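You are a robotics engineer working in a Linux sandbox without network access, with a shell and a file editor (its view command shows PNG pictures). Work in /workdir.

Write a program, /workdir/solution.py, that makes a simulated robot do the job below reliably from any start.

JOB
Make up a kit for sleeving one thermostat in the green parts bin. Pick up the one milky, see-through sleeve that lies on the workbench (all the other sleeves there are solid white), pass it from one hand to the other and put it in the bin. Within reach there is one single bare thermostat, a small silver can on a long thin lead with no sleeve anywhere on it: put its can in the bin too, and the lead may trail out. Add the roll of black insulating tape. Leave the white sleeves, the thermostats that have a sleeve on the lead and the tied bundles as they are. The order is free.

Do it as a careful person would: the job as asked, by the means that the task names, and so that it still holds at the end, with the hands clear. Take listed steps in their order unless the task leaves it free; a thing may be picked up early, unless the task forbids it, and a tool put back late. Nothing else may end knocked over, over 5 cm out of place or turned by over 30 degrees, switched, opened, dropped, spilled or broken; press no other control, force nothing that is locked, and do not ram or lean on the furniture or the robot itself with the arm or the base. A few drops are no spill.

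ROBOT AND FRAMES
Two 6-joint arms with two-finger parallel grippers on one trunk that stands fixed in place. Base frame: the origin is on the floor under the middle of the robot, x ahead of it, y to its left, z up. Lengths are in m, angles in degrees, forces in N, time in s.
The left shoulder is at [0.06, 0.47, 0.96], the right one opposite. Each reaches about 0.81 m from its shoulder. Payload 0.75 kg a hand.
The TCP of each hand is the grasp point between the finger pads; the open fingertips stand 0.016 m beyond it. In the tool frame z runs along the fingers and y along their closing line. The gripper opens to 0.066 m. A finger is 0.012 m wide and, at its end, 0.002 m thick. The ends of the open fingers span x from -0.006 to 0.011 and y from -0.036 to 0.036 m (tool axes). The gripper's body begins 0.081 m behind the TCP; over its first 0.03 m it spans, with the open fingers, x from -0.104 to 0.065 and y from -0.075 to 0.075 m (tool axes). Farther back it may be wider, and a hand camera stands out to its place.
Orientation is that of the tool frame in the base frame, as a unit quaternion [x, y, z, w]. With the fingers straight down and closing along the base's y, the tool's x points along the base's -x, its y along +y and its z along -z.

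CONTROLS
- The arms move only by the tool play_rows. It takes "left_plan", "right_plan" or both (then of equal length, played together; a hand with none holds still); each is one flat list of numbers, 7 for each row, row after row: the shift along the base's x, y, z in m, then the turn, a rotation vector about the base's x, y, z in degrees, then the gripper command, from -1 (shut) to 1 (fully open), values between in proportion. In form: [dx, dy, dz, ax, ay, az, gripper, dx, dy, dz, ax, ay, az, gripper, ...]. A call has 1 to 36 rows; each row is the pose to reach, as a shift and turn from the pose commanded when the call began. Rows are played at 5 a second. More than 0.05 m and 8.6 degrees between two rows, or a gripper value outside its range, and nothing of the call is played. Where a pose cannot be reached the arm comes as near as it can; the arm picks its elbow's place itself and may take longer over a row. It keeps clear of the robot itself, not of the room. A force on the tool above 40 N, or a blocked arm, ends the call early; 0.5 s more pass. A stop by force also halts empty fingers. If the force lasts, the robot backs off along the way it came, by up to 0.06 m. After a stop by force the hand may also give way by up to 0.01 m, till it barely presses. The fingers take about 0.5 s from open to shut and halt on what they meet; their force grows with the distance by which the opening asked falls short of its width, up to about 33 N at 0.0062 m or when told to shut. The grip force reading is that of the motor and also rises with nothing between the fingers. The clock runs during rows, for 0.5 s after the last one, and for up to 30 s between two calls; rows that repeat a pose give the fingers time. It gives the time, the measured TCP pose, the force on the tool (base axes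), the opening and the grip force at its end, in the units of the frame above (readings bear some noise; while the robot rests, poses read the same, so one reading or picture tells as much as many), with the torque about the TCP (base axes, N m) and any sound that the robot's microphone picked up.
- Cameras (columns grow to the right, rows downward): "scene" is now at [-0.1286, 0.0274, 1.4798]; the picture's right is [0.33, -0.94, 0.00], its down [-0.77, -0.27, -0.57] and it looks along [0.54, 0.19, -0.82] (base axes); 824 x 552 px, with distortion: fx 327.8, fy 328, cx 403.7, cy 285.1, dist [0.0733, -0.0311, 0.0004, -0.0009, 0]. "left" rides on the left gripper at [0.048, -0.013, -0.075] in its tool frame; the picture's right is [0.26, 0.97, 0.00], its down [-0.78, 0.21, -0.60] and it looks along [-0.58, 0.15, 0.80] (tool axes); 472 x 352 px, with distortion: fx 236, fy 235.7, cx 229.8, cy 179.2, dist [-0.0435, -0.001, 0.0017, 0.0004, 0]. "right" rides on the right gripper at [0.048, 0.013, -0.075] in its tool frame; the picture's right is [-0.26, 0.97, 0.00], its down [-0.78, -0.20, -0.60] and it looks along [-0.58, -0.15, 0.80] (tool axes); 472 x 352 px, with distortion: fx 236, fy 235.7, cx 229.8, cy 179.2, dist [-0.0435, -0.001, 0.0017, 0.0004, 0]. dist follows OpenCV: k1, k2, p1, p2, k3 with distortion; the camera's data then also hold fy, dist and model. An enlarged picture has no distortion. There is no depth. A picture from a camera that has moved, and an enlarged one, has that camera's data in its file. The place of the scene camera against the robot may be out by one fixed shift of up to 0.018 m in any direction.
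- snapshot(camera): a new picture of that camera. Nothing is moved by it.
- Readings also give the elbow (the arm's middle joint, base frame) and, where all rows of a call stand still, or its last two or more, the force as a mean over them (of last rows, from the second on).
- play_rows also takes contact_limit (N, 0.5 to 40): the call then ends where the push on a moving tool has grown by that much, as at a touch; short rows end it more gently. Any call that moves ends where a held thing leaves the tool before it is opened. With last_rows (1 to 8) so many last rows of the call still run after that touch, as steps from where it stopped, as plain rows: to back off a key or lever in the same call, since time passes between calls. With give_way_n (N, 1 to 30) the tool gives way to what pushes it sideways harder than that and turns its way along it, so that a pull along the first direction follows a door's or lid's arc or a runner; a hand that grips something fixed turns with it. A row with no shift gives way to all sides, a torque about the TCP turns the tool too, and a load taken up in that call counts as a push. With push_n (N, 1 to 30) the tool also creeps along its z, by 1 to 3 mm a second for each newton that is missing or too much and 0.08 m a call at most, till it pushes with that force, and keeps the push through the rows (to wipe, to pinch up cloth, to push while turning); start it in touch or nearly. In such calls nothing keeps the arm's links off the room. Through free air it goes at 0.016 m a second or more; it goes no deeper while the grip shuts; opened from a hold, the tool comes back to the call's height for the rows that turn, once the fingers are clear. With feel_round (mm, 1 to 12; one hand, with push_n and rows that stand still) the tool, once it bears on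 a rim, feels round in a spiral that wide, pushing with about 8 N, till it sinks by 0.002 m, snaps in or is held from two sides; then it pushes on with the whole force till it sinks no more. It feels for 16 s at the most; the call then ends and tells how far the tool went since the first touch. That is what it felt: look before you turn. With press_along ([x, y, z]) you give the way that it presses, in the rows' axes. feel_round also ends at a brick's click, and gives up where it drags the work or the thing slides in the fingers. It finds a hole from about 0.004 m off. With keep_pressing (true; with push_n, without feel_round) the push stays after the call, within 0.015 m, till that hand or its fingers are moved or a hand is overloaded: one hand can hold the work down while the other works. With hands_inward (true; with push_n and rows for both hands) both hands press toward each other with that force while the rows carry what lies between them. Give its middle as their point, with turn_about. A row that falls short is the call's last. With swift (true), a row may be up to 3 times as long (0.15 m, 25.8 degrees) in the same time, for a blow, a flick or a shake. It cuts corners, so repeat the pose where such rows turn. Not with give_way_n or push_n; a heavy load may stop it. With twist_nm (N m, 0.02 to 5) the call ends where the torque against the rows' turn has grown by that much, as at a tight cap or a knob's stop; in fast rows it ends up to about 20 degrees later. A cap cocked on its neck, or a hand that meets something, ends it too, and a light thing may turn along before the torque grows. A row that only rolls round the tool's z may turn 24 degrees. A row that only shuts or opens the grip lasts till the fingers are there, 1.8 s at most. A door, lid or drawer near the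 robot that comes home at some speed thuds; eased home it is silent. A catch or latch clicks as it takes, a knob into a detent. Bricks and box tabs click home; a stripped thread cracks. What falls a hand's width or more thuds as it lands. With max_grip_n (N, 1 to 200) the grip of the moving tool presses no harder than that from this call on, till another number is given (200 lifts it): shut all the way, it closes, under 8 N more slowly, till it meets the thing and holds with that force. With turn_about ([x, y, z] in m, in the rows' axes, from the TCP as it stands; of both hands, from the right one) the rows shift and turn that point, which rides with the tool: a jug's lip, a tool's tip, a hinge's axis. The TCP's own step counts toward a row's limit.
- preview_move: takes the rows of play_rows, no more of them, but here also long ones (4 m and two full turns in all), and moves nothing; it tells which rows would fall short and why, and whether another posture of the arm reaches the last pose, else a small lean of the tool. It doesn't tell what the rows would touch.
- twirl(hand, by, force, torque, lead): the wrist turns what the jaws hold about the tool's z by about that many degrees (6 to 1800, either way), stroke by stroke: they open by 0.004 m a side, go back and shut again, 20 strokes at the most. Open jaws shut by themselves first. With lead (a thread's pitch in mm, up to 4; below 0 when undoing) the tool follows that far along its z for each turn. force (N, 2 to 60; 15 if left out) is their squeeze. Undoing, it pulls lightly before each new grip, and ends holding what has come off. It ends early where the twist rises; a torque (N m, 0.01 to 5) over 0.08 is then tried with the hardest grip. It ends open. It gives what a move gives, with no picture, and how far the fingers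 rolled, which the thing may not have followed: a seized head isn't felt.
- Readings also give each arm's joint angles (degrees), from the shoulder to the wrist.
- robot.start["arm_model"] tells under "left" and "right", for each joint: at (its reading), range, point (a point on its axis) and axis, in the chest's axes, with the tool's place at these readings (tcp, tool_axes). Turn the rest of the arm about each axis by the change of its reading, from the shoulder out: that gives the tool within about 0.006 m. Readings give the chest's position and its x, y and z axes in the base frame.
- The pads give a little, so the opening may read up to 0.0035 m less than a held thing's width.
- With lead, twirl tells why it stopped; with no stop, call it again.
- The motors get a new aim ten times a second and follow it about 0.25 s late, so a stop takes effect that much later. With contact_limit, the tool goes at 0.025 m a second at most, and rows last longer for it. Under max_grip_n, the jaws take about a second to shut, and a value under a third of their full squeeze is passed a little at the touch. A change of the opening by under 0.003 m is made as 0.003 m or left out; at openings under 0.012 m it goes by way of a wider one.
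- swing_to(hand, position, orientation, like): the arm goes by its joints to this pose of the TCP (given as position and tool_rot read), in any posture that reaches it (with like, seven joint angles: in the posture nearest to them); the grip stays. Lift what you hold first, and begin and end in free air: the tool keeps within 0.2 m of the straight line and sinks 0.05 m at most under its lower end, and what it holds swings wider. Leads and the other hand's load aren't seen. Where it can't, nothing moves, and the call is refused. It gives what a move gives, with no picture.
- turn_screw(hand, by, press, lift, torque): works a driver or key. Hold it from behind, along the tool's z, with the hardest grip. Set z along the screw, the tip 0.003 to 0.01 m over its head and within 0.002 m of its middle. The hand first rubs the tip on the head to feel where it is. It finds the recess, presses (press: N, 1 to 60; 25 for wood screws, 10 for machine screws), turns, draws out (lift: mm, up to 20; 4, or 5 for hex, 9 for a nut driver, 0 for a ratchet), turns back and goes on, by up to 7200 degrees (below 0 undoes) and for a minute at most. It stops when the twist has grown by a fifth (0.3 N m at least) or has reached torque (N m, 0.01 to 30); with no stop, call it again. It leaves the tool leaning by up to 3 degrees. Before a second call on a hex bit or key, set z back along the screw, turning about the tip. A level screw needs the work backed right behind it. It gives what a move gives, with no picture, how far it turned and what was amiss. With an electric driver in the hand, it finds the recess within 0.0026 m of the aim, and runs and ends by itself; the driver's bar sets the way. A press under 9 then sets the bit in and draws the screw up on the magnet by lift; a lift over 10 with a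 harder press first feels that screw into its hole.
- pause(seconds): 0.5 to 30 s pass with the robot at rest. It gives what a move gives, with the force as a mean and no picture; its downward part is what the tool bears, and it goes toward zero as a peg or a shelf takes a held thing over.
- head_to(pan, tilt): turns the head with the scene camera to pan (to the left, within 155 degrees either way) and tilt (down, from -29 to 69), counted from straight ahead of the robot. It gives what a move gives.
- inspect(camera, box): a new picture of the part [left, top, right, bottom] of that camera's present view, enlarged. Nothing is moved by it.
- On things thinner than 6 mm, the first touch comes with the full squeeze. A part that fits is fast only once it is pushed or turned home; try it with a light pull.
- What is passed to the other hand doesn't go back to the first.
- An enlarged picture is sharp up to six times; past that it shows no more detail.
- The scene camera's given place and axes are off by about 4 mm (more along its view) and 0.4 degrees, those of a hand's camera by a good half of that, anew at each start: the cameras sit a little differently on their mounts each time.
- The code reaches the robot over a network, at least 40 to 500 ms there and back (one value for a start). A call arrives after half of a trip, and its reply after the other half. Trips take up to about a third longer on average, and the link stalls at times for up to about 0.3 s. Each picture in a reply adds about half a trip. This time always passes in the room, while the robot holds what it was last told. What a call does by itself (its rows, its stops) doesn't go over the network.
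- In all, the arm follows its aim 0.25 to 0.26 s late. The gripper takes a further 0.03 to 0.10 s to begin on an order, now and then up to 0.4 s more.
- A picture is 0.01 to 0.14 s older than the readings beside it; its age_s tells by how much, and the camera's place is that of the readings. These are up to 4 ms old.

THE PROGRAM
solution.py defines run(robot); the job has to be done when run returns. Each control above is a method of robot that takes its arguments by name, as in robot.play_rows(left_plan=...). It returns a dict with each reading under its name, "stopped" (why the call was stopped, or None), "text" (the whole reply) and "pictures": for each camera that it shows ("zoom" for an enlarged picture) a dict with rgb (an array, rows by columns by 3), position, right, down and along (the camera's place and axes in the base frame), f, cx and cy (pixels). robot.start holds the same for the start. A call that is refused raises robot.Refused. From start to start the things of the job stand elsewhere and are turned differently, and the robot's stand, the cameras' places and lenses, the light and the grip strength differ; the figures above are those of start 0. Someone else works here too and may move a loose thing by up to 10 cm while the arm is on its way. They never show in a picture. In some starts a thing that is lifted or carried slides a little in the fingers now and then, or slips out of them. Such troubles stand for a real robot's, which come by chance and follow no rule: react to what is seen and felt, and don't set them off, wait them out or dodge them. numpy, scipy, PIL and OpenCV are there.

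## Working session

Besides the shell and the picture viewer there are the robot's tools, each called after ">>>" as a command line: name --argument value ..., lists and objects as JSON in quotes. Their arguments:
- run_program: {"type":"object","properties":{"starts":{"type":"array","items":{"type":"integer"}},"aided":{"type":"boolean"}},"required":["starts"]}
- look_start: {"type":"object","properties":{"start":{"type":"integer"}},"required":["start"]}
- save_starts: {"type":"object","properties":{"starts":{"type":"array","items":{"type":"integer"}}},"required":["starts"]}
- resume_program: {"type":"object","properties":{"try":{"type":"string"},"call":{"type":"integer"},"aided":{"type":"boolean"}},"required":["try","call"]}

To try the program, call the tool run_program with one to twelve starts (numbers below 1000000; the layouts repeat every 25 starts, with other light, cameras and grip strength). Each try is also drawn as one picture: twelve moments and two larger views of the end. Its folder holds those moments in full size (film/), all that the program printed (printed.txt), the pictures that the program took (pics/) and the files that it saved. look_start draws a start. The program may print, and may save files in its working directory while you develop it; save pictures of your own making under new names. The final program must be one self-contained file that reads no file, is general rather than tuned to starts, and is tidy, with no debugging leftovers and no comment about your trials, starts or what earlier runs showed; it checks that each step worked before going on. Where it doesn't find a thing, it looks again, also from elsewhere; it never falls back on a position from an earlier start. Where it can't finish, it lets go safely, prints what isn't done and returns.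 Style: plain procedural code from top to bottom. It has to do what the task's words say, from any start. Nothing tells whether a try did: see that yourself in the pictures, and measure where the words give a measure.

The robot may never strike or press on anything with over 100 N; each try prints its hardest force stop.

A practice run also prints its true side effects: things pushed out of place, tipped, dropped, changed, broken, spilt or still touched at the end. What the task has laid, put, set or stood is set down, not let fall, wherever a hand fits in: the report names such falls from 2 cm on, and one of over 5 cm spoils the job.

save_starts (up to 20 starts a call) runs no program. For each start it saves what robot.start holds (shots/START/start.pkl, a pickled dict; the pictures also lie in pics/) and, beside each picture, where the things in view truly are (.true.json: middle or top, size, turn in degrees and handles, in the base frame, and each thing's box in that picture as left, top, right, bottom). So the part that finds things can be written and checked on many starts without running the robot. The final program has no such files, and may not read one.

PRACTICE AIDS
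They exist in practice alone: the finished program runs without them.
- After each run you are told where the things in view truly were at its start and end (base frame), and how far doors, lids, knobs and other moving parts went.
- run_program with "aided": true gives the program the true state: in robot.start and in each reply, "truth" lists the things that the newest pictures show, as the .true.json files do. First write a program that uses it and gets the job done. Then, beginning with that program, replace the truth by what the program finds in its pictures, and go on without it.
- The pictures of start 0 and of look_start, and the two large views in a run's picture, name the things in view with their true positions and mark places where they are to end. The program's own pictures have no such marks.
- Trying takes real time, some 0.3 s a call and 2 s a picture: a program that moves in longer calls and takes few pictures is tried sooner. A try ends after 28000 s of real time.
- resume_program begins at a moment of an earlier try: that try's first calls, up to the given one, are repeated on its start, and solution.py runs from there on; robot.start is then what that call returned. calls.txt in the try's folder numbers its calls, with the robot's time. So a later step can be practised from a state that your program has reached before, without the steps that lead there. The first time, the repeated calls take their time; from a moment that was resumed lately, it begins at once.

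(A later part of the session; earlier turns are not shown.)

View /workdir/view/a.png

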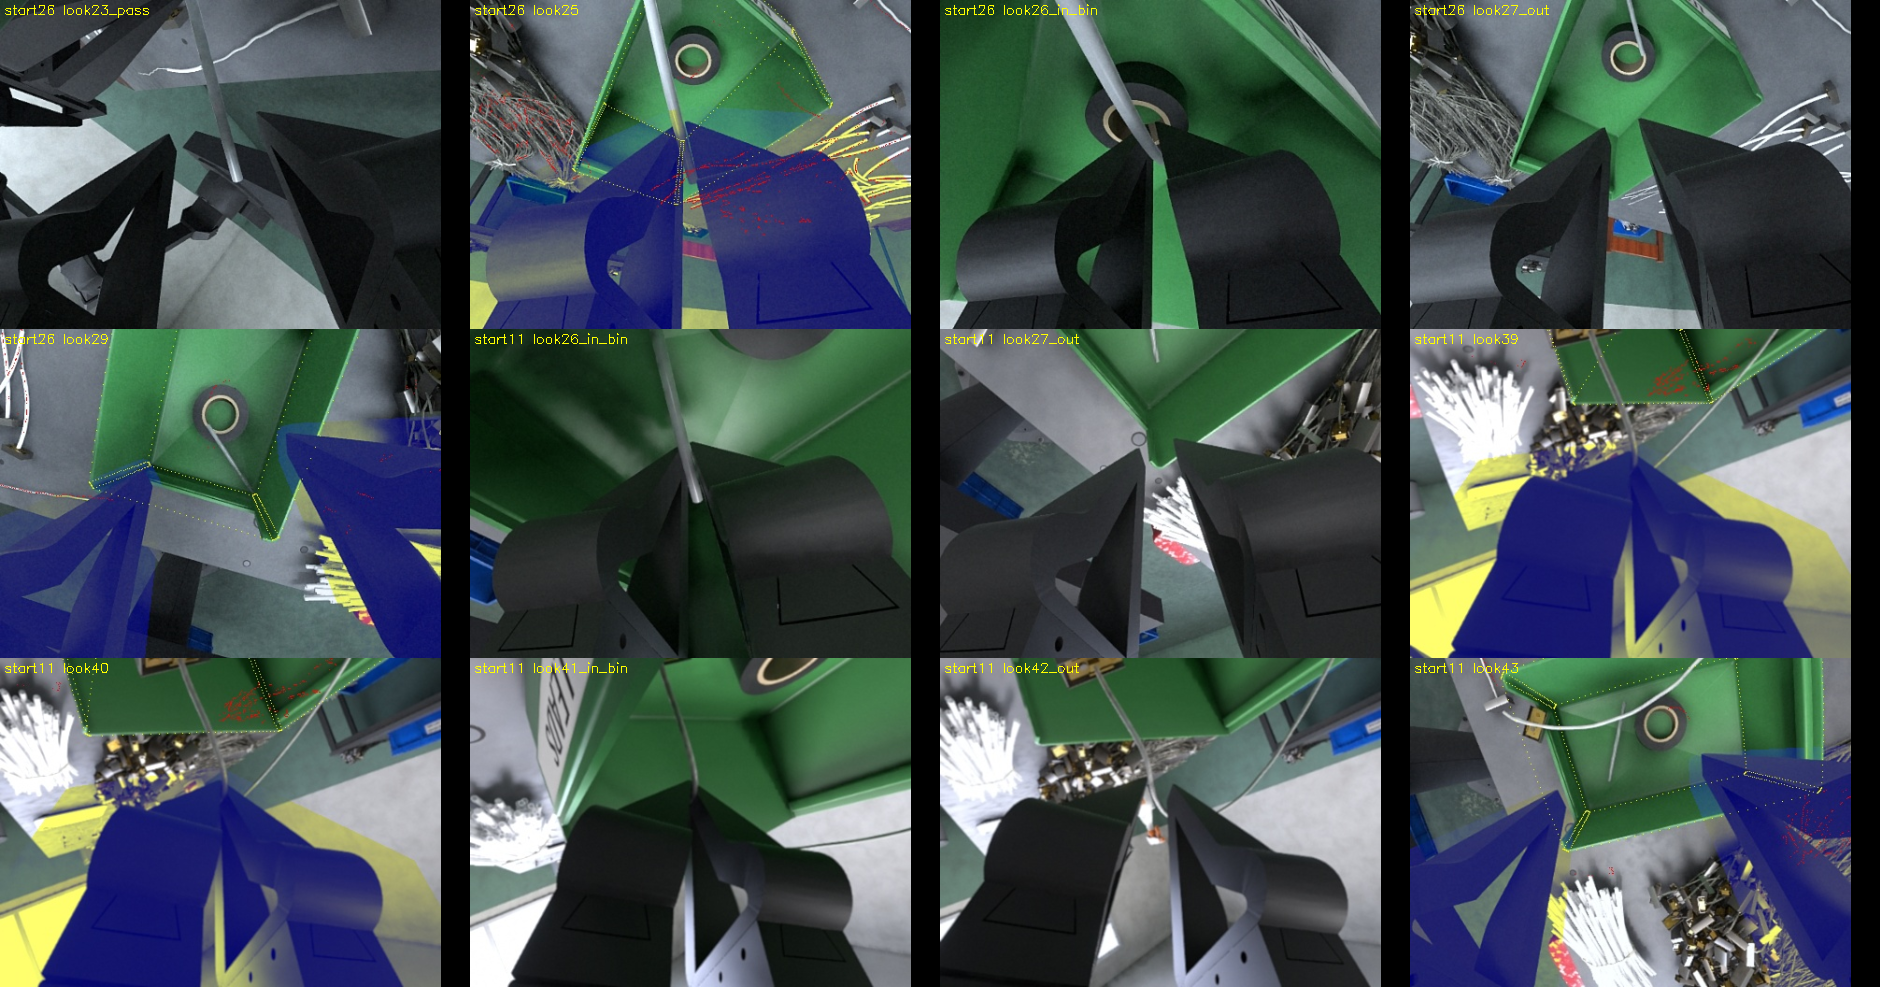

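```bash
cd /workdir && ls && wc -l src/*.py dev/devhooks.py && cat src/a_head.py src/e_arm.py
```

```text
build.py
dev
pics
runs
shots
solution.py
src
start0
view
  137 src/a_head.py
  216 src/b_pics.py
  123 src/c_match.py
  256 src/d_find.py
  134 src/e_arm.py
  300 src/f_plan.py
  327 src/g_steps.py
   72 src/z_run.py
   41 dev/devhooks.py
 1606 total
"""Make up a sleeving kit in the green parts bin: milky sleeve, bare thermostat, tape.

The head camera gives a map of the bench. Each hand camera is matched to that map,
which tells where the fingers truly are. Things are taken so that they hang below
the fingertips, because the gripper's body is too wide to go deep into the bin.
"""
import cv2
import numpy as np
from scipy.optimize import differential_evolution, least_squares
from scipy.spatial import ConvexHull, cKDTree
from scipy.spatial.transform import Rotation

# The room and the parts (m).
BENCH, BENCH_EDGE = 0.78, 0.345
BIN_LENGTH, BIN_WIDTH, BIN_HEIGHT, BIN_FRONT, BIN_FLOOR = 0.235, 0.15, 0.125, 0.066, 0.004
TAPE_OUTER, TAPE_CORE, TAPE_INNER, TAPE_HEIGHT = 0.031, 0.019, 0.016, 0.019
SLEEVE_LENGTH, SLEEVE_RADIUS, SLEEVE_BOW = 0.099, 0.0025, 0.006
CAN_SIZE = np.array([0.009, 0.03, 0.018])
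# The lead is pinched this far from the can, where it still stands this high off the bench.
LEAD_PINCH, LEAD_HEIGHT = 0.066, 0.012
# A can that hangs on it: how its weight bends the lead, and the room that it needs.
CAN_DROOP, CAN_SWING = 1.1, np.array([0.018, 0.018, 0.008])

# The map: a top view whose first cell is its far left corner.
CELL = 0.001
MAP_CORNER = np.array([1.0, 0.55])
MAP_SHAPE = (700, 900)

# The robot.
SIDE = {"left": -1, "right": 1}
SHOULDER = {"left": np.array([0.06, 0.47, 0.96]), "right": np.array([0.06, -0.47, 0.96])}
UPPER_ARM, FOREARM, HAND = np.array([0.06, 0.0, 0.3]), 0.3, 0.1998
TIP = 0.016
FULL_OPENING = 0.066
DOWN = np.diag([-1.0, 1.0, -1.0])
WRIST_TO_TOOL = np.array([[0.0, 0, 1], [0, 1, 0], [-1, 0, 0]])
UP = np.array([0.0, 0.0, 1.0])
WRIST_REACH = 0.592
JOINTS_LOW = np.array([-170, -95, 8, -100, 20, -165])
JOINTS_HIGH = np.array([170, 65, 170, 100, 120, 165])
RIGHT_CAMERA, RIGHT_CLEAR_SIGHT = np.array([0.048, 0.013, -0.075]), np.array([-0.28, -0.075, 0.957])
PARKED = {"left": np.array([0.25, 0.46, 1.1]), "right": np.array([0.25, -0.44, 1.1])}

# Where to look from: the head's pan and tilt, the middles of its enlarged pictures, and for
# each hand some places (from the bin's middle) with the tool's leans and spin.
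HEAD_POSES = [(6, 45), (30, 52), (-18, 38)]
TILE_MIDDLES = [(0.46, 0.27), (0.46, -0.08), (0.74, 0.3), (0.74, -0.09)]
LOOKOUTS = {"left": [([-0.18, 0.18, 0.22], (5, 0, 0)), ([-0.14, 0.14, 0.2], (15, -10, -50)),
                     ([-0.06, 0.22, 0.2], (20, -10, 0)), ([-0.1, 0.24, 0.2], (10, -10, -120))],
            "right": [([-0.22, -0.1, 0.27], (12, 12, 30)), ([-0.16, 0.03, 0.23], (15, 28, 70)),
                      ([-0.17, -0.05, 0.22], (5, 15, 130))]}
MOST_TRIES = 6

# Finger openings (m): to go round each thing, and by how much more to let go.
SLEEVE_OPENING, PASS_OPENING, TAPE_OPENING, LEAD_OPENING, RELEASE = 0.02, 0.04, 0.035, 0.024, 0.01
# Shut fingers touch at their tips only: the gap behind them widens by this much for each metre.
FINGER_TAPER = 0.2

# Bounds for poses in the bin: the place in its frame, and the leans ahead and to the left.
PLACINGS = [(-0.1, 0.06), (-0.05, 0.05), (0.01, 0.13), (0, 60), (-35, 35)]
# Planned poses are of use where their cost is under this.
FEASIBLE = 0.2
# A grasp is begun from so far back along the fingers, and a thing that is let go is left by so far (m).
HOVER, WITHDRAWAL = 0.08, 0.025

# How far a hand may be from where it is read: six joint offsets, a shift and a turn.
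FIRST_DOUBT = np.array([1, 1, 1, 3, 3, 3, 0.012, 0.012, 0.007, 0.7, 0.7, 0.7])
DOUBT_PER_LOOK = np.array([0.1, 0.1, 0.1, 0.3, 0.3, 0.3, 0.002, 0.002, 0.0015, 0.5, 0.5, 0.5])


# ---------------------------------------------------------------- geometry

def turn(vector):
    """Rotation matrix (or matrices) of a rotation vector in degrees."""
    return Rotation.from_rotvec(vector, degrees=True).as_matrix()


def turn_vector(matrix):
    return Rotation.from_matrix(matrix).as_rotvec(degrees=True)


def unit(vector):
    return vector / np.maximum(np.linalg.norm(vector, axis=-1, keepdims=True), 1e-12)


def corners(xs, ys, zs):
    return [[x, y, z] for x in xs for y in ys for z in zs]


def nudged(pose, change, pivot=None):
    """A pose (place, axes) shifted by change[:3] and turned by change[3:], about itself or a pivot."""
    rotation, pivot = turn(change[3:]), pose[0] if pivot is None else pivot
    return pivot + change[:3] + rotation @ (pose[0] - pivot), rotation @ pose[1]


def change_between(pose, other):
    return np.concatenate([other[0] - pose[0], turn_vector(other[1] @ pose[1].T)])


def forward(hand, joints):
    """Tool pose for six joint angles."""
    side = SIDE[hand]
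    waist, shoulder, elbow, roll, pitch, spin = joints
    axes = turn([0, 0, side * waist]) @ turn([0, shoulder, 0])
    place = SHOULDER[hand] + axes @ UPPER_ARM
    axes = axes @ turn([0, elbow - 90, 0])
    place = place + FOREARM * axes[:, 0]
    axes = axes @ turn([side * roll, 0, 0]) @ turn([0, pitch, 0]) @ turn([side * spin, 0, 0])
    return place + HAND * axes[:, 0], axes @ WRIST_TO_TOOL


def inverse(hand, place, axes):
    """Elbow-up joint angles for one tool pose or a stack of them."""
    wrist = place - HAND * axes[..., 2] - SHOULDER[hand]
    waist = np.arctan2(wrist[..., 1], wrist[..., 0])
    out, rise = np.hypot(wrist[..., 0], wrist[..., 1]), wrist[..., 2]
    span, upper = np.hypot(out, rise), np.linalg.norm(UPPER_ARM)
    lift = np.arctan2(rise, out) + np.arccos(
        np.clip((upper ** 2 + span ** 2 - FOREARM ** 2) / (2 * upper * span), -1, 1))
    slope = -np.arctan2(rise - upper * np.sin(lift), out - upper * np.cos(lift))
    shoulder = np.pi / 2 - lift - np.arctan2(UPPER_ARM[0], UPPER_ARM[2])
    forearm = Rotation.from_euler("ZY", np.stack([waist, slope], -1)).as_matrix()
    bend = np.swapaxes(forearm, -1, -2) @ axes @ WRIST_TO_TOOL.T
    roll = np.arctan2(bend[..., 1, 0], -bend[..., 2, 0])
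    pitch = np.arccos(np.clip(bend[..., 0, 0], -1, 1))
    spin = np.arctan2(bend[..., 0, 1], bend[..., 0, 2])
    side = SIDE[hand]
    return np.degrees(np.stack([side * waist, shoulder, slope + np.pi / 2 - shoulder,
                                side * roll, pitch, side * spin], -1))


def finger_corners(opening, side):
    inner = opening / 2
    return np.array(corners([-0.004, 0.008], [side * inner, side * (inner + 0.003)], [TIP])
                    + corners([-0.028, 0.028], [side * (inner + 0.002), side * (inner + 0.028)], [-0.048])
                    + corners([-0.021, 0.021], [side * (inner + 0.002), side * (inner + 0.028)], [-0.077]))



# ---------------------------------------------------------------- moving the arms

def read_pose(job, hand):
    reading = job["reading"]
    return np.array(reading[hand + "_position"]), Rotation.from_quat(reading[hand + "_tool_rot"]).as_matrix()


def opening_of(job, hand):
    return job["reading"][hand + "_opening"]


def holds(job, hand):
    """Whether the hand has its load. A lead is too thin to show in the opening."""
    load = job[hand]["load"]
    return load is not None and (load["dangles"] or opening_of(job, hand) > 0.0006)


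def true_pose(hand, error, joints):
    """Where on the map the tool is when its joints read so."""
    return nudged(forward(hand, joints + error[:6]), error[6:])


def tool_now(job, hand):
    return true_pose(hand, job[hand]["error"], inverse(hand, *read_pose(job, hand)))


def joints_for(job, hand, place, axes):
    """The joint readings at which the tool has this pose on the map."""
    error = job[hand]["error"]
    return inverse(hand, place - error[6:9], turn(-error[9:]) @ axes) - error[:6]


def command_for(hand, joints, way):
    """The pose to command so that the soft joints, moving this way, come to rest at these angles."""
    place, axes = forward(hand, joints)
    out = np.linalg.norm((place - HAND * axes[:, 2] - SHOULDER[hand])[:2]) / 0.55
    friction = np.array([0.15, 0.47 + 0.7 * out, 0.4, 0.12, 0.2, 0.17])
    sag = np.array([0, 1.72 * out, 0.28, 0, 0.15 * np.hypot(axes[0, 2], axes[1, 2]), 0])
    return forward(hand, joints + way * friction - sag)


def take_bearings(job, hand):
    """Start the arm's bookkeeping afresh from where it rests."""
    joints = inverse(hand, *read_pose(job, hand))
    job[hand].update(joints=joints, way=np.zeros(6), trim=np.zeros(6), command=command_for(hand, joints, np.zeros(6)))


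def track_through(hand, stops, step):
    """Joint angles at small steps (m, and as many times 200 degrees) through these stops."""
    track = []
    for start, end in zip(stops, stops[1:]):
        poses = [forward(hand, joints) for joints in np.linspace(start, end, 9)]
        longest = max(max(np.linalg.norm(b[0] - a[0]), np.linalg.norm(turn_vector(b[1] @ a[1].T)) / 200)
                      for a, b in zip(poses, poses[1:]))
        track += list(np.linspace(start, end, int(8 * longest / step) + 2)[1:])
    return track


def move(job, routes, step=0.022, touching=False):
    """Take each hand through its list of joint angles and let it settle; False if it was stopped."""
    tracks = {hand: track_through(hand, [job[hand]["joints"], *route], step) for hand, route in routes.items()}
    count = max(len(track) for track in tracks.values()) + 3
    for first in range(0, count, 36):
        plans = {}
        for hand, track in tracks.items():
            arm, rows = job[hand], []
            origin = arm["command"]
            for row in range(first, min(first + 36, count)):
                joints = track[min(row, len(track) - 1)]
                change = joints - arm["joints"]
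                arm.update(joints=joints, way=np.where(np.abs(change) > 0.03, np.sign(change), arm["way"]))
                change = change_between(arm["command"], nudged(command_for(hand, joints, arm["way"]), arm["trim"]))
                size = max(1, np.linalg.norm(change[:3]) / 0.045, np.linalg.norm(change[3:]) / 8)
                arm["command"] = nudged(arm["command"], change / size)
                rows += [*change_between(origin, arm["command"]), arm["grip"]]
            plans[hand + "_plan"] = [float(value) for value in rows]
        job["reading"] = job["robot"].play_rows(**plans)
        if job["reading"]["stopped"]:
            print("STOPPED", job["reading"]["stopped"], job["reading"]["clock"])  # DEV
            for hand in tracks:
                take_bearings(job, hand)
            return False
    for hand in tracks:
        wanted, got = forward(hand, job[hand]["joints"]), read_pose(job, hand)
        note("move", hand, job["reading"]["clock"], (got[0] - wanted[0]) * 1000, turn_vector(got[1] @ wanted[1].T), opening_of(job, hand), touching, "F %.0f" % np.linalg.norm(job["reading"][hand + "_ft_force"]))  # DEV
        if not touching:
            job[hand]["trim"] += 0.6 * change_between(got, wanted)
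    return True


def move_to(job, hand, *poses, step=0.022, touching=False):
    return move(job, {hand: [joints_for(job, hand, *pose) for pose in poses]}, step, touching)


def set_grip(job, hand, opening):
    """Open or shut the fingers, and give the opening that they come to."""
    job[hand]["grip"] = float(np.clip(2 * opening / FULL_OPENING - 1, -1, 1))
    job["reading"] = job["robot"].play_rows(**{hand + "_plan": ([0.0] * 6 + [job[hand]["grip"]]) * 3})
    note("grip", hand, job["reading"]["clock"], opening, opening_of(job, hand), job["reading"][hand + "_grip_force"], job["reading"]["stopped"])  # DEV
    return opening_of(job, hand)


def look(job, hand):
    """Take the hand's picture and correct the hand's place by it. Returns the view, placed on the map."""
    arm = job[hand]
    given = as_view(job["robot"].snapshot(camera=hand)["pictures"][hand])
    read = read_pose(job, hand)
    joints = inverse(hand, *read)

    def placed():
        tool = true_pose(hand, arm["error"], joints)
        rotation = tool[1] @ read[1].T
        view = dict(given, place=tool[0] + rotation @ (given["place"] - read[0]), axes=rotation @ given["axes"])
        return tool, dict(view, usable=clear_of_fingers(view, tool, opening_of(job, hand)))

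    tool, view = placed()
    slope = np.column_stack([change_between(tool, true_pose(hand, arm["error"] + step, joints))
                             for step in np.eye(12) * 0.001]) * 1000
    arm["doubt"] = arm["doubt"] + np.diag(DOUBT_PER_LOOK ** 2)
    doubt = slope @ arm["doubt"] @ slope.T
    change, doubt_left, lines, rim = match_to_map(view, tool[0], job["chart"], doubt)
    fits, misfits = lines.sum() + rim.sum(), np.sum(~lines) + np.sum(~rim)
    bin_amiss = np.sum(~rim) > 20 + 0.25 * len(rim)
    matched = not bin_amiss and (rim.sum() > min(80, 25 + 10 * np.sum(~rim)) or fits > max(60, 0.8 * misfits))
    if matched:
        gain = arm["doubt"] @ slope.T @ np.linalg.inv(doubt)
        arm["error"] = arm["error"] + gain @ change
        arm["error"][6:] += change_between(true_pose(hand, arm["error"], joints), nudged(tool, change))
        arm["doubt"] = arm["doubt"] - gain @ (doubt - doubt_left) @ gain.T
    note("look", hand, matched, change[:3] * 1000, change[3:], np.sqrt(np.diag(doubt_left))[:3] * 1000, f"{lines.sum()}/{len(lines)} {rim.sum()}/{len(rim)}")  # DEV
    keep_view(job, hand, placed())  # DEV
    return dict(placed()[1], matched=matched, bin_amiss=bin_amiss)
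```

```bash
cd /workdir && cat src/f_plan.py
```

```text
# ---------------------------------------------------------------- planning

def along_edges(points, step=0.009):
    """Points along the edges of the hull of these corners."""
    points = np.array(points, float)
    hull = ConvexHull(points)
    edges = {tuple(sorted(np.delete(face, k))) for i, face in enumerate(hull.simplices)
             for k, j in enumerate(hull.neighbors[i]) if hull.equations[i, :3] @ hull.equations[j, :3] < 0.9999}
    return np.vstack([points] + [np.linspace(points[a], points[b], int(np.linalg.norm(points[a] - points[b]) / step) + 2)[1:-1]
                                 for a, b in edges])


def hand_shape(hand, opening):
    """Points on the outside of the gripper, in the tool frame."""
    side = SIDE[hand]
    rail = corners([-0.021, 0.021], [-0.076, 0.076], [-0.077, -0.1]) + corners([-0.036, 0.036], [-0.015, 0.015], [-0.097])
    bracket = [[x, y, z] for x, z in ((-0.036, -0.085), (-0.104, -0.096), (-0.117, -0.122), (-0.077, -0.14), (-0.03, -0.137))
               for y in (-0.021, 0.021)]
    camera = corners([0.03, 0.069], [side * 0.005, side * 0.026], [-0.075, -0.098])
    wrist = corners([-0.027, 0.027], [-0.027, 0.027], [-0.11, -0.225])
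    fingers = [finger_corners(opening, -1), finger_corners(opening, 1)]
    return np.vstack([along_edges(part) for part in (rail, bracket, camera, wrist, *fingers)]).astype(np.float32)


def bin_distances():
    """Distance to the bin's walls on a 2 mm grid over one half of it."""
    x, y, wall = BIN_LENGTH / 2, BIN_WIDTH / 2, 0.004
    boxes = [([-x, y - wall, 0], [x, y, BIN_HEIGHT]), ([x - wall, -y, 0], [x, y, BIN_HEIGHT]),
             ([x - 0.02, -y, 0.1], [x, y, 0.118]), ([-x - 0.003, -y, 0], [wall - x, y, BIN_FRONT]),
             ([-x, y - 0.013, 0], [wall - x, y, BIN_HEIGHT])]
    grid = np.ix_(np.arange(-85, 86) * 0.002, np.arange(65) * 0.002, np.arange(90) * 0.002)
    return np.min([np.sqrt(sum(np.maximum(np.maximum(a - axis, axis - b), 0) ** 2 for axis, a, b in zip(grid, low, high)))
                   for low, high in boxes], 0).astype(np.float32)


BIN_DISTANCES = bin_distances()


def carried(shape, place, axes):
    """A shape's points for one tool pose or a stack of them."""
    return shape @ np.swapaxes(axes, -1, -2) + place[..., None, :]


def make_load(points, grasp, dangles=False):
    """A thing's points as they ride with the tool; of a can that dangles on its lead, its middle alone."""
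    return {"points": (points - grasp[0]) @ grasp[1], "dangles": dangles}


def load_points(load, pose):
    """Where a load is for one tool pose or a stack of them."""
    points = carried(load["points"], *pose)
    if not load["dangles"]:
        return points
    place = pose[0][..., None, :]
    middle = place + 0.96 * np.linalg.norm(load["points"]) * unit(unit(points - place) - CAN_DROOP * UP)
    return middle + corners(*np.outer(CAN_SWING, [-1, 1]))


def in_bin_frame(job, points):
    place, axes = job["chart"]["bin"]
    return (points - place) @ axes


def bin_gap(job, points):
    """The least distance of each set of points from the bin's walls."""
    local = in_bin_frame(job, points) / 0.002
    x, y, z = local[..., 0] + 85.5, np.abs(local[..., 1]) + 0.5, local[..., 2] + 0.5
    return BIN_DISTANCES[x.clip(0, 170).astype(int), y.clip(0, 64).astype(int), z.clip(0, 89).astype(int)].min(-1)


def short_of(value, least):
    return np.maximum(least - value, 0)


def overreach(job, hand, place, axes):
    """By how much (m) a pose is beyond the arm's reach or the range of its joints."""
    error = job[hand]["error"]
    wrist = place - error[6:9] - HAND * (turn(-error[9:]) @ axes)[..., 2] - SHOULDER[hand]
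    joints = joints_for(job, hand, place, axes)
    return (short_of(WRIST_REACH, np.linalg.norm(wrist, axis=-1))
            + 0.002 * (short_of(joints, JOINTS_LOW) + short_of(JOINTS_HIGH, joints)).sum(-1))


def leaning(forward_lean, left_lean, spin):
    """Tool axes: pointing down, spun about the vertical, then leant so that the fingers point ahead and left."""
    zero = 0 * spin
    return turn(np.stack([left_lean, -forward_lean, zero], -1)) @ turn(np.stack([zero, zero, spin], -1)) @ DOWN


def backed(pose, distance):
    """The pose drawn back along the fingers."""
    return pose[0] - distance * pose[1][..., 2], pose[1]


def raised(job, hand, pose, rise):
    """The pose lifted, and drawn toward the shoulder as far as the reach demands."""
    place = pose[0] + np.asarray(rise)[..., None] * UP
    wrist = place - job[hand]["error"][6:9] - HAND * pose[1][..., 2] - SHOULDER[hand]
    out = np.linalg.norm(wrist[..., :2], axis=-1, keepdims=True)
    reach = WRIST_REACH - 0.1 * np.clip(rise, 0, 0.14)[..., None]
    most = np.sqrt(np.maximum(reach ** 2 - wrist[..., 2:] ** 2, 0.01))
    return place - short_of(most, out) * wrist * [1, 1, 0] / out, pose[1]


def search(cost, bounds):
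    """The values within the bounds, followed by a spin, for which the cost is lowest; and that cost."""
    best = min((differential_evolution(cost, bounds + [(spin - 50, spin + 50)], vectorized=True, updating="deferred",
                                       seed=1, popsize=10, maxiter=120, tol=0, atol=0.0003, polish=False)
                for spin in (-135, -45, 45, 135)), key=lambda result: result.fun)
    return best.x, best.fun


def charge_for(fault):
    """The cost of being amiss by so much (m): above FEASIBLE, and steep."""
    return np.where(fault > 0, FEASIBLE + 5 * fault, 0)


def route_to(job, hand, goal):
    """The lowest route to a pose that keeps hand and load off the bin and the bench."""
    arm = job[hand]
    shape = hand_shape(hand, opening_of(job, hand))
    start = true_pose(hand, arm["error"], arm["joints"])

    def room(pose):
        points = carried(shape, *pose)
        if holds(job, hand):
            points = np.vstack([points, load_points(arm["load"], pose)])
        return min(bin_gap(job, points), (points[:, 2].min() - BENCH) / 2)

    needed = min(0.018, room(start) - 0.002, room(goal) - 0.002)
    for height in BENCH + np.arange(0, 0.3, 0.02):
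        poses = [raised(job, hand, pose, height - pose[0][2]) for pose in (start, goal) if pose[0][2] < height]
        route = [joints_for(job, hand, *pose) for pose in poses + [goal]]
        track = track_through(hand, [arm["joints"], *route], 0.012)
        if all(room(true_pose(hand, arm["error"], joints)) >= needed for joints in track):
            break
    note("travel", hand, height - BENCH, needed)  # DEV
    return route


def travel(job, hand, goal):
    """Go to a pose through free air; after a stop that cost no load, go on once more, slowly."""
    loaded = holds(job, hand)
    return (move(job, {hand: route_to(job, hand, goal)})
            or (holds(job, hand) == loaded and move(job, {hand: route_to(job, hand, goal)}, step=0.012)))


def clutter_map(job, spared, size, lead=()):
    """Heights of the things on the bench, a little enlarged, without what lies round the spared points or on a lead."""
    heights = job["chart"]["heights"].copy()
    for points, radius in ((spared, size), (lead, 0.003)):
        for point in points:
            cv2.circle(heights, tuple(int(n) for n in place_cell(point).round()), round(radius / CELL), 0, -1)
    return cv2.dilate(heights, disc(7))


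def grasp_fault(job, hand, pose, shape, clutter):
    """By how much (m) grasp poses are out of reach, or too near the bin or other things."""
    points = carried(shape, *pose)
    cells = place_cell(points).astype(int)
    heights = clutter[cells[..., 1].clip(0, MAP_SHAPE[0] - 1), cells[..., 0].clip(0, MAP_SHAPE[1] - 1)]
    crowding = np.where(heights > 0, short_of(points[..., 2] - BENCH, heights + 0.003), 0).max(-1)
    hover = backed(pose, HOVER)
    room = np.minimum(bin_gap(job, points), bin_gap(job, carried(shape, *hover)))
    return overreach(job, hand, *pose) + overreach(job, hand, *hover) + short_of(room, 0.008), crowding + short_of(room, 0.016)


def choose_grasp(job, hand, spots, closings, height, opening, clutter, most_lean):
    """The best grasp at one of these spots, each with its level closing line; None if all are faulty.

    The tool may lean about that line, and a little across it. Its lowest corner is at this height.
    """
    grid = np.array(corners(range(len(spots)), np.arange(-most_lean, most_lean + 1, 4), (-12, -6, 0, 6, 12)))
    index, lean, tilt = grid.T
    closing, spot = closings[index], spots[index]
    ahead = np.cross(closing, -UP)
    axes = turn(ahead * tilt[:, None]) @ turn(closing * lean[:, None]) @ np.stack([ahead, closing, np.cross(ahead, closing)], -1)
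    shape = hand_shape(hand, opening)
    place = spot - axes @ [0.002, 0, TIP]
    place = place + axes[..., 2] * ((BENCH + height - carried(shape, place, axes)[..., 2].min(-1)) / axes[:, 2, 2])[:, None]
    fault, crowding = grasp_fault(job, hand, (place, axes), shape, clutter)
    spin = joints_for(job, hand, place, axes)[:, 5]
    cost = charge_for(fault) + 2 * crowding + 0.0002 * np.abs(lean) + 0.001 * np.abs(tilt) + 0.00002 * np.abs(spin)
    best = np.argmin(cost)
    note("grasp", hand, grid[best], cost[best], fault[best], crowding[best])  # DEV
    return ((place[best], axes[best]), cost[best]) if cost[best] < FEASIBLE else None


def plan_placing(job, hand, load, width, joints, give=0.0):
    """The pose in the bin at which a load comes lowest, and its cost; None if there is none.

    The hand's body is wider than the bin, so this is a search. It spares turning from these
    joint angles. A load that bends may be taken lower than the floor by its give.
    """
    shape = hand_shape(hand, width + RELEASE)
    middle, axes = job["chart"]["bin"]

    def pose_of(x):
        return middle + x[:3].T @ axes.T, leaning(*x[3:])

    def over_floor(points):
        floor = BENCH + BIN_FLOOR + 0 * points[..., 2]
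        for spot, radius, height in job["contents"]:
            floor = np.where(np.linalg.norm(in_bin_frame(job, points)[..., :2] - spot, axis=-1) < radius,
                             np.maximum(floor, BENCH + BIN_FLOOR + height), floor)
        return (points[..., 2] - floor).min(-1)

    def cost(x):
        pose = pose_of(x)
        body, held = carried(shape, *pose), load_points(load, pose)
        room = bin_gap(job, body)
        fault = (overreach(job, hand, *pose) + short_of(over_floor(body), 0.002) + short_of(over_floor(held), -give)
                 + short_of([BIN_LENGTH / 2 - 0.016, BIN_WIDTH / 2 - 0.016],
                            np.abs(in_bin_frame(job, held)[..., :2]).max(-2)).sum(-1))
        for rise in (0.02, 0.045, 0.08):
            way_in, way_out = raised(job, hand, pose, rise), raised(job, hand, backed(pose, WITHDRAWAL), rise - 0.02)
            room = np.min([room, bin_gap(job, carried(shape, *way_in)), bin_gap(job, carried(shape, *way_out))], 0)
            fault += short_of(bin_gap(job, load_points(load, way_in)), 0.01)
        height = (held[..., 2].mean(-1) + held[..., 2].min(-1)) / 2 - BENCH
        spin = np.abs(joints_for(job, hand, *pose)[:, 5] - joints[5])
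        return (height + 0.5 * short_of(room, 0.016) + 0.00004 * spin
                + charge_for(fault + short_of(room, 0.008) + 0.2 * short_of(room, 0.001) * (BIN_HEIGHT - x[2])))

    values, least = search(cost, PLACINGS)
    held = load_points(load, pose_of(values))[:, 2] - BENCH - BIN_FLOOR  # DEV
    note("placing", hand, least, values * [1000, 1000, 1000, 1, 1, 1], "low %.0f mean %.0f" % (held.min() * 1000, held.mean() * 1000))  # DEV
    return (pose_of(values), least) if least < FEASIBLE else None


def plan_pass(job, sleeve):
    """Poses of both hands for passing the sleeve, whose points are given in the left tool's frame."""
    sleeve = sleeve if np.linalg.norm(sleeve[0]) < np.linalg.norm(sleeve[-1]) else sleeve[::-1]
    spot, inward = sleeve[-9], unit(sleeve[-12] - sleeve[-6])
    shapes = {hand: hand_shape(hand, PASS_OPENING) for hand in SIDE}
    wanted = job["chart"]["bin"][0] + [-0.12, 0.13, 0.05]
    plans = []
    for side in (-1, 1):
        across = unit(np.cross(inward, np.cross([0, side, 0], inward)))
        fingers = unit(across + 0.25 * inward)
        toward = unit(inward - (inward @ fingers) * fingers)
        taker = np.column_stack([toward, np.cross(fingers, toward), fingers])

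        def poses_of(x):
            place, axes = wanted + x[:3].T, leaning(*x[3:])
            return {"left": (place, axes), "right": (place + axes @ (spot - taker @ [0.002, 0, 0.006]), axes @ taker)}

        def cost(x):
            poses, fault = poses_of(x), 0
            for hand, pose in poses.items():
                for station in (pose, backed(pose, 0.06)):
                    points = carried(shapes[hand], *station)
                    fault = fault + (overreach(job, hand, *station) + short_of(bin_gap(job, points), 0.025)
                                     + short_of(points[..., 2].min(-1), BENCH + 0.05))
                fault = fault + 0.1 * short_of(SIDE[hand] * pose[1][:, 1, 2], 0.35)
            return 0.4 * np.linalg.norm(x[:3], axis=0) + charge_for(fault)

        values, least = search(cost, [(-0.08, 0.08), (-0.15, 0.1), (0, 0.2), (-30, 50), (-75, -15)])
        note("pass", side, least, values * [1000, 1000, 1000, 1, 1, 1])  # DEV
        plans.append((least, side, poses_of(values)))
    least, _, poses = min(plans)
    return poses if least < FEASIBLE else None


def plan_peep(job):
    """A pose from which the right hand's camera sees the bin's floor past the fingers."""
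    middle, axes = job["chart"]["bin"]
    target, shape = middle + axes @ [-0.04, 0, 0], hand_shape("right", FULL_OPENING)

    def pose_of(x):
        tool = leaning(*x[3:])
        return middle + x[:3].T @ axes.T - tool @ RIGHT_CAMERA, tool

    def cost(x):
        pose = pose_of(x)
        eye = pose[0] + pose[1] @ RIGHT_CAMERA
        aside = np.linalg.norm(unit(target - eye) - pose[1] @ RIGHT_CLEAR_SIGHT, axis=-1)
        fault = overreach(job, "right", *pose) + short_of(bin_gap(job, carried(shape, *pose)), 0.04)
        return 0.1 * aside + 0.3 * np.linalg.norm((target - eye)[:, :2], axis=-1) + charge_for(fault)

    values, least = search(cost, [(-0.25, 0), (-0.15, 0.05), (0.28, 0.33), (-10, 50), (-10, 50)])
    note("peep", least, values * [1000, 1000, 1000, 1, 1, 1])  # DEV
    return pose_of(values)


def plan_drawing(job, grasp, shape, thermostat, clutter):
    """The pose to which to draw the can so that its lead lies free and in easy reach; None if it won't gain."""
    middle, axes = thermostat[:2]
    shifts = np.array(corners(np.arange(-0.22, 0.001, 0.01), np.arange(-0.06, 0.091, 0.01), [0])) @ axes.T
    patch = np.array(corners(np.arange(-0.025, 0.09, 0.005), np.arange(-0.035, 0.036, 0.005), [0])) @ axes.T
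    crowded = sample(clutter, place_cell(middle + shifts[:, None] + patch)) > 0
    fault, crowding = grasp_fault(job, "left", (grasp[0] + shifts, np.tile(grasp[1], (len(shifts), 1, 1))), shape, clutter)
    pinches = middle + shifts + LEAD_PINCH * axes[:, 0]
    cost = (charge_for(fault + short_of(middle[0] + shifts[:, 0], BENCH_EDGE + 0.05)) + 2 * crowding + 0.5 * crowded.mean(1)
            + short_of(0.58, np.linalg.norm((pinches - SHOULDER["left"])[:, :2], axis=1))
            + short_of(in_bin_frame(job, pinches)[:, 1], BIN_WIDTH / 2 + 0.095) + 0.1 * np.linalg.norm(shifts, axis=1))
    best = np.argmin(cost)
    note("drawing", shifts[best], cost[best], crowded[best].mean(), in_bin_frame(job, pinches[best]))  # DEV
    return (grasp[0] + shifts[best], grasp[1]) if cost[best] < FEASIBLE and np.linalg.norm(shifts[best]) > 0.025 else None
```

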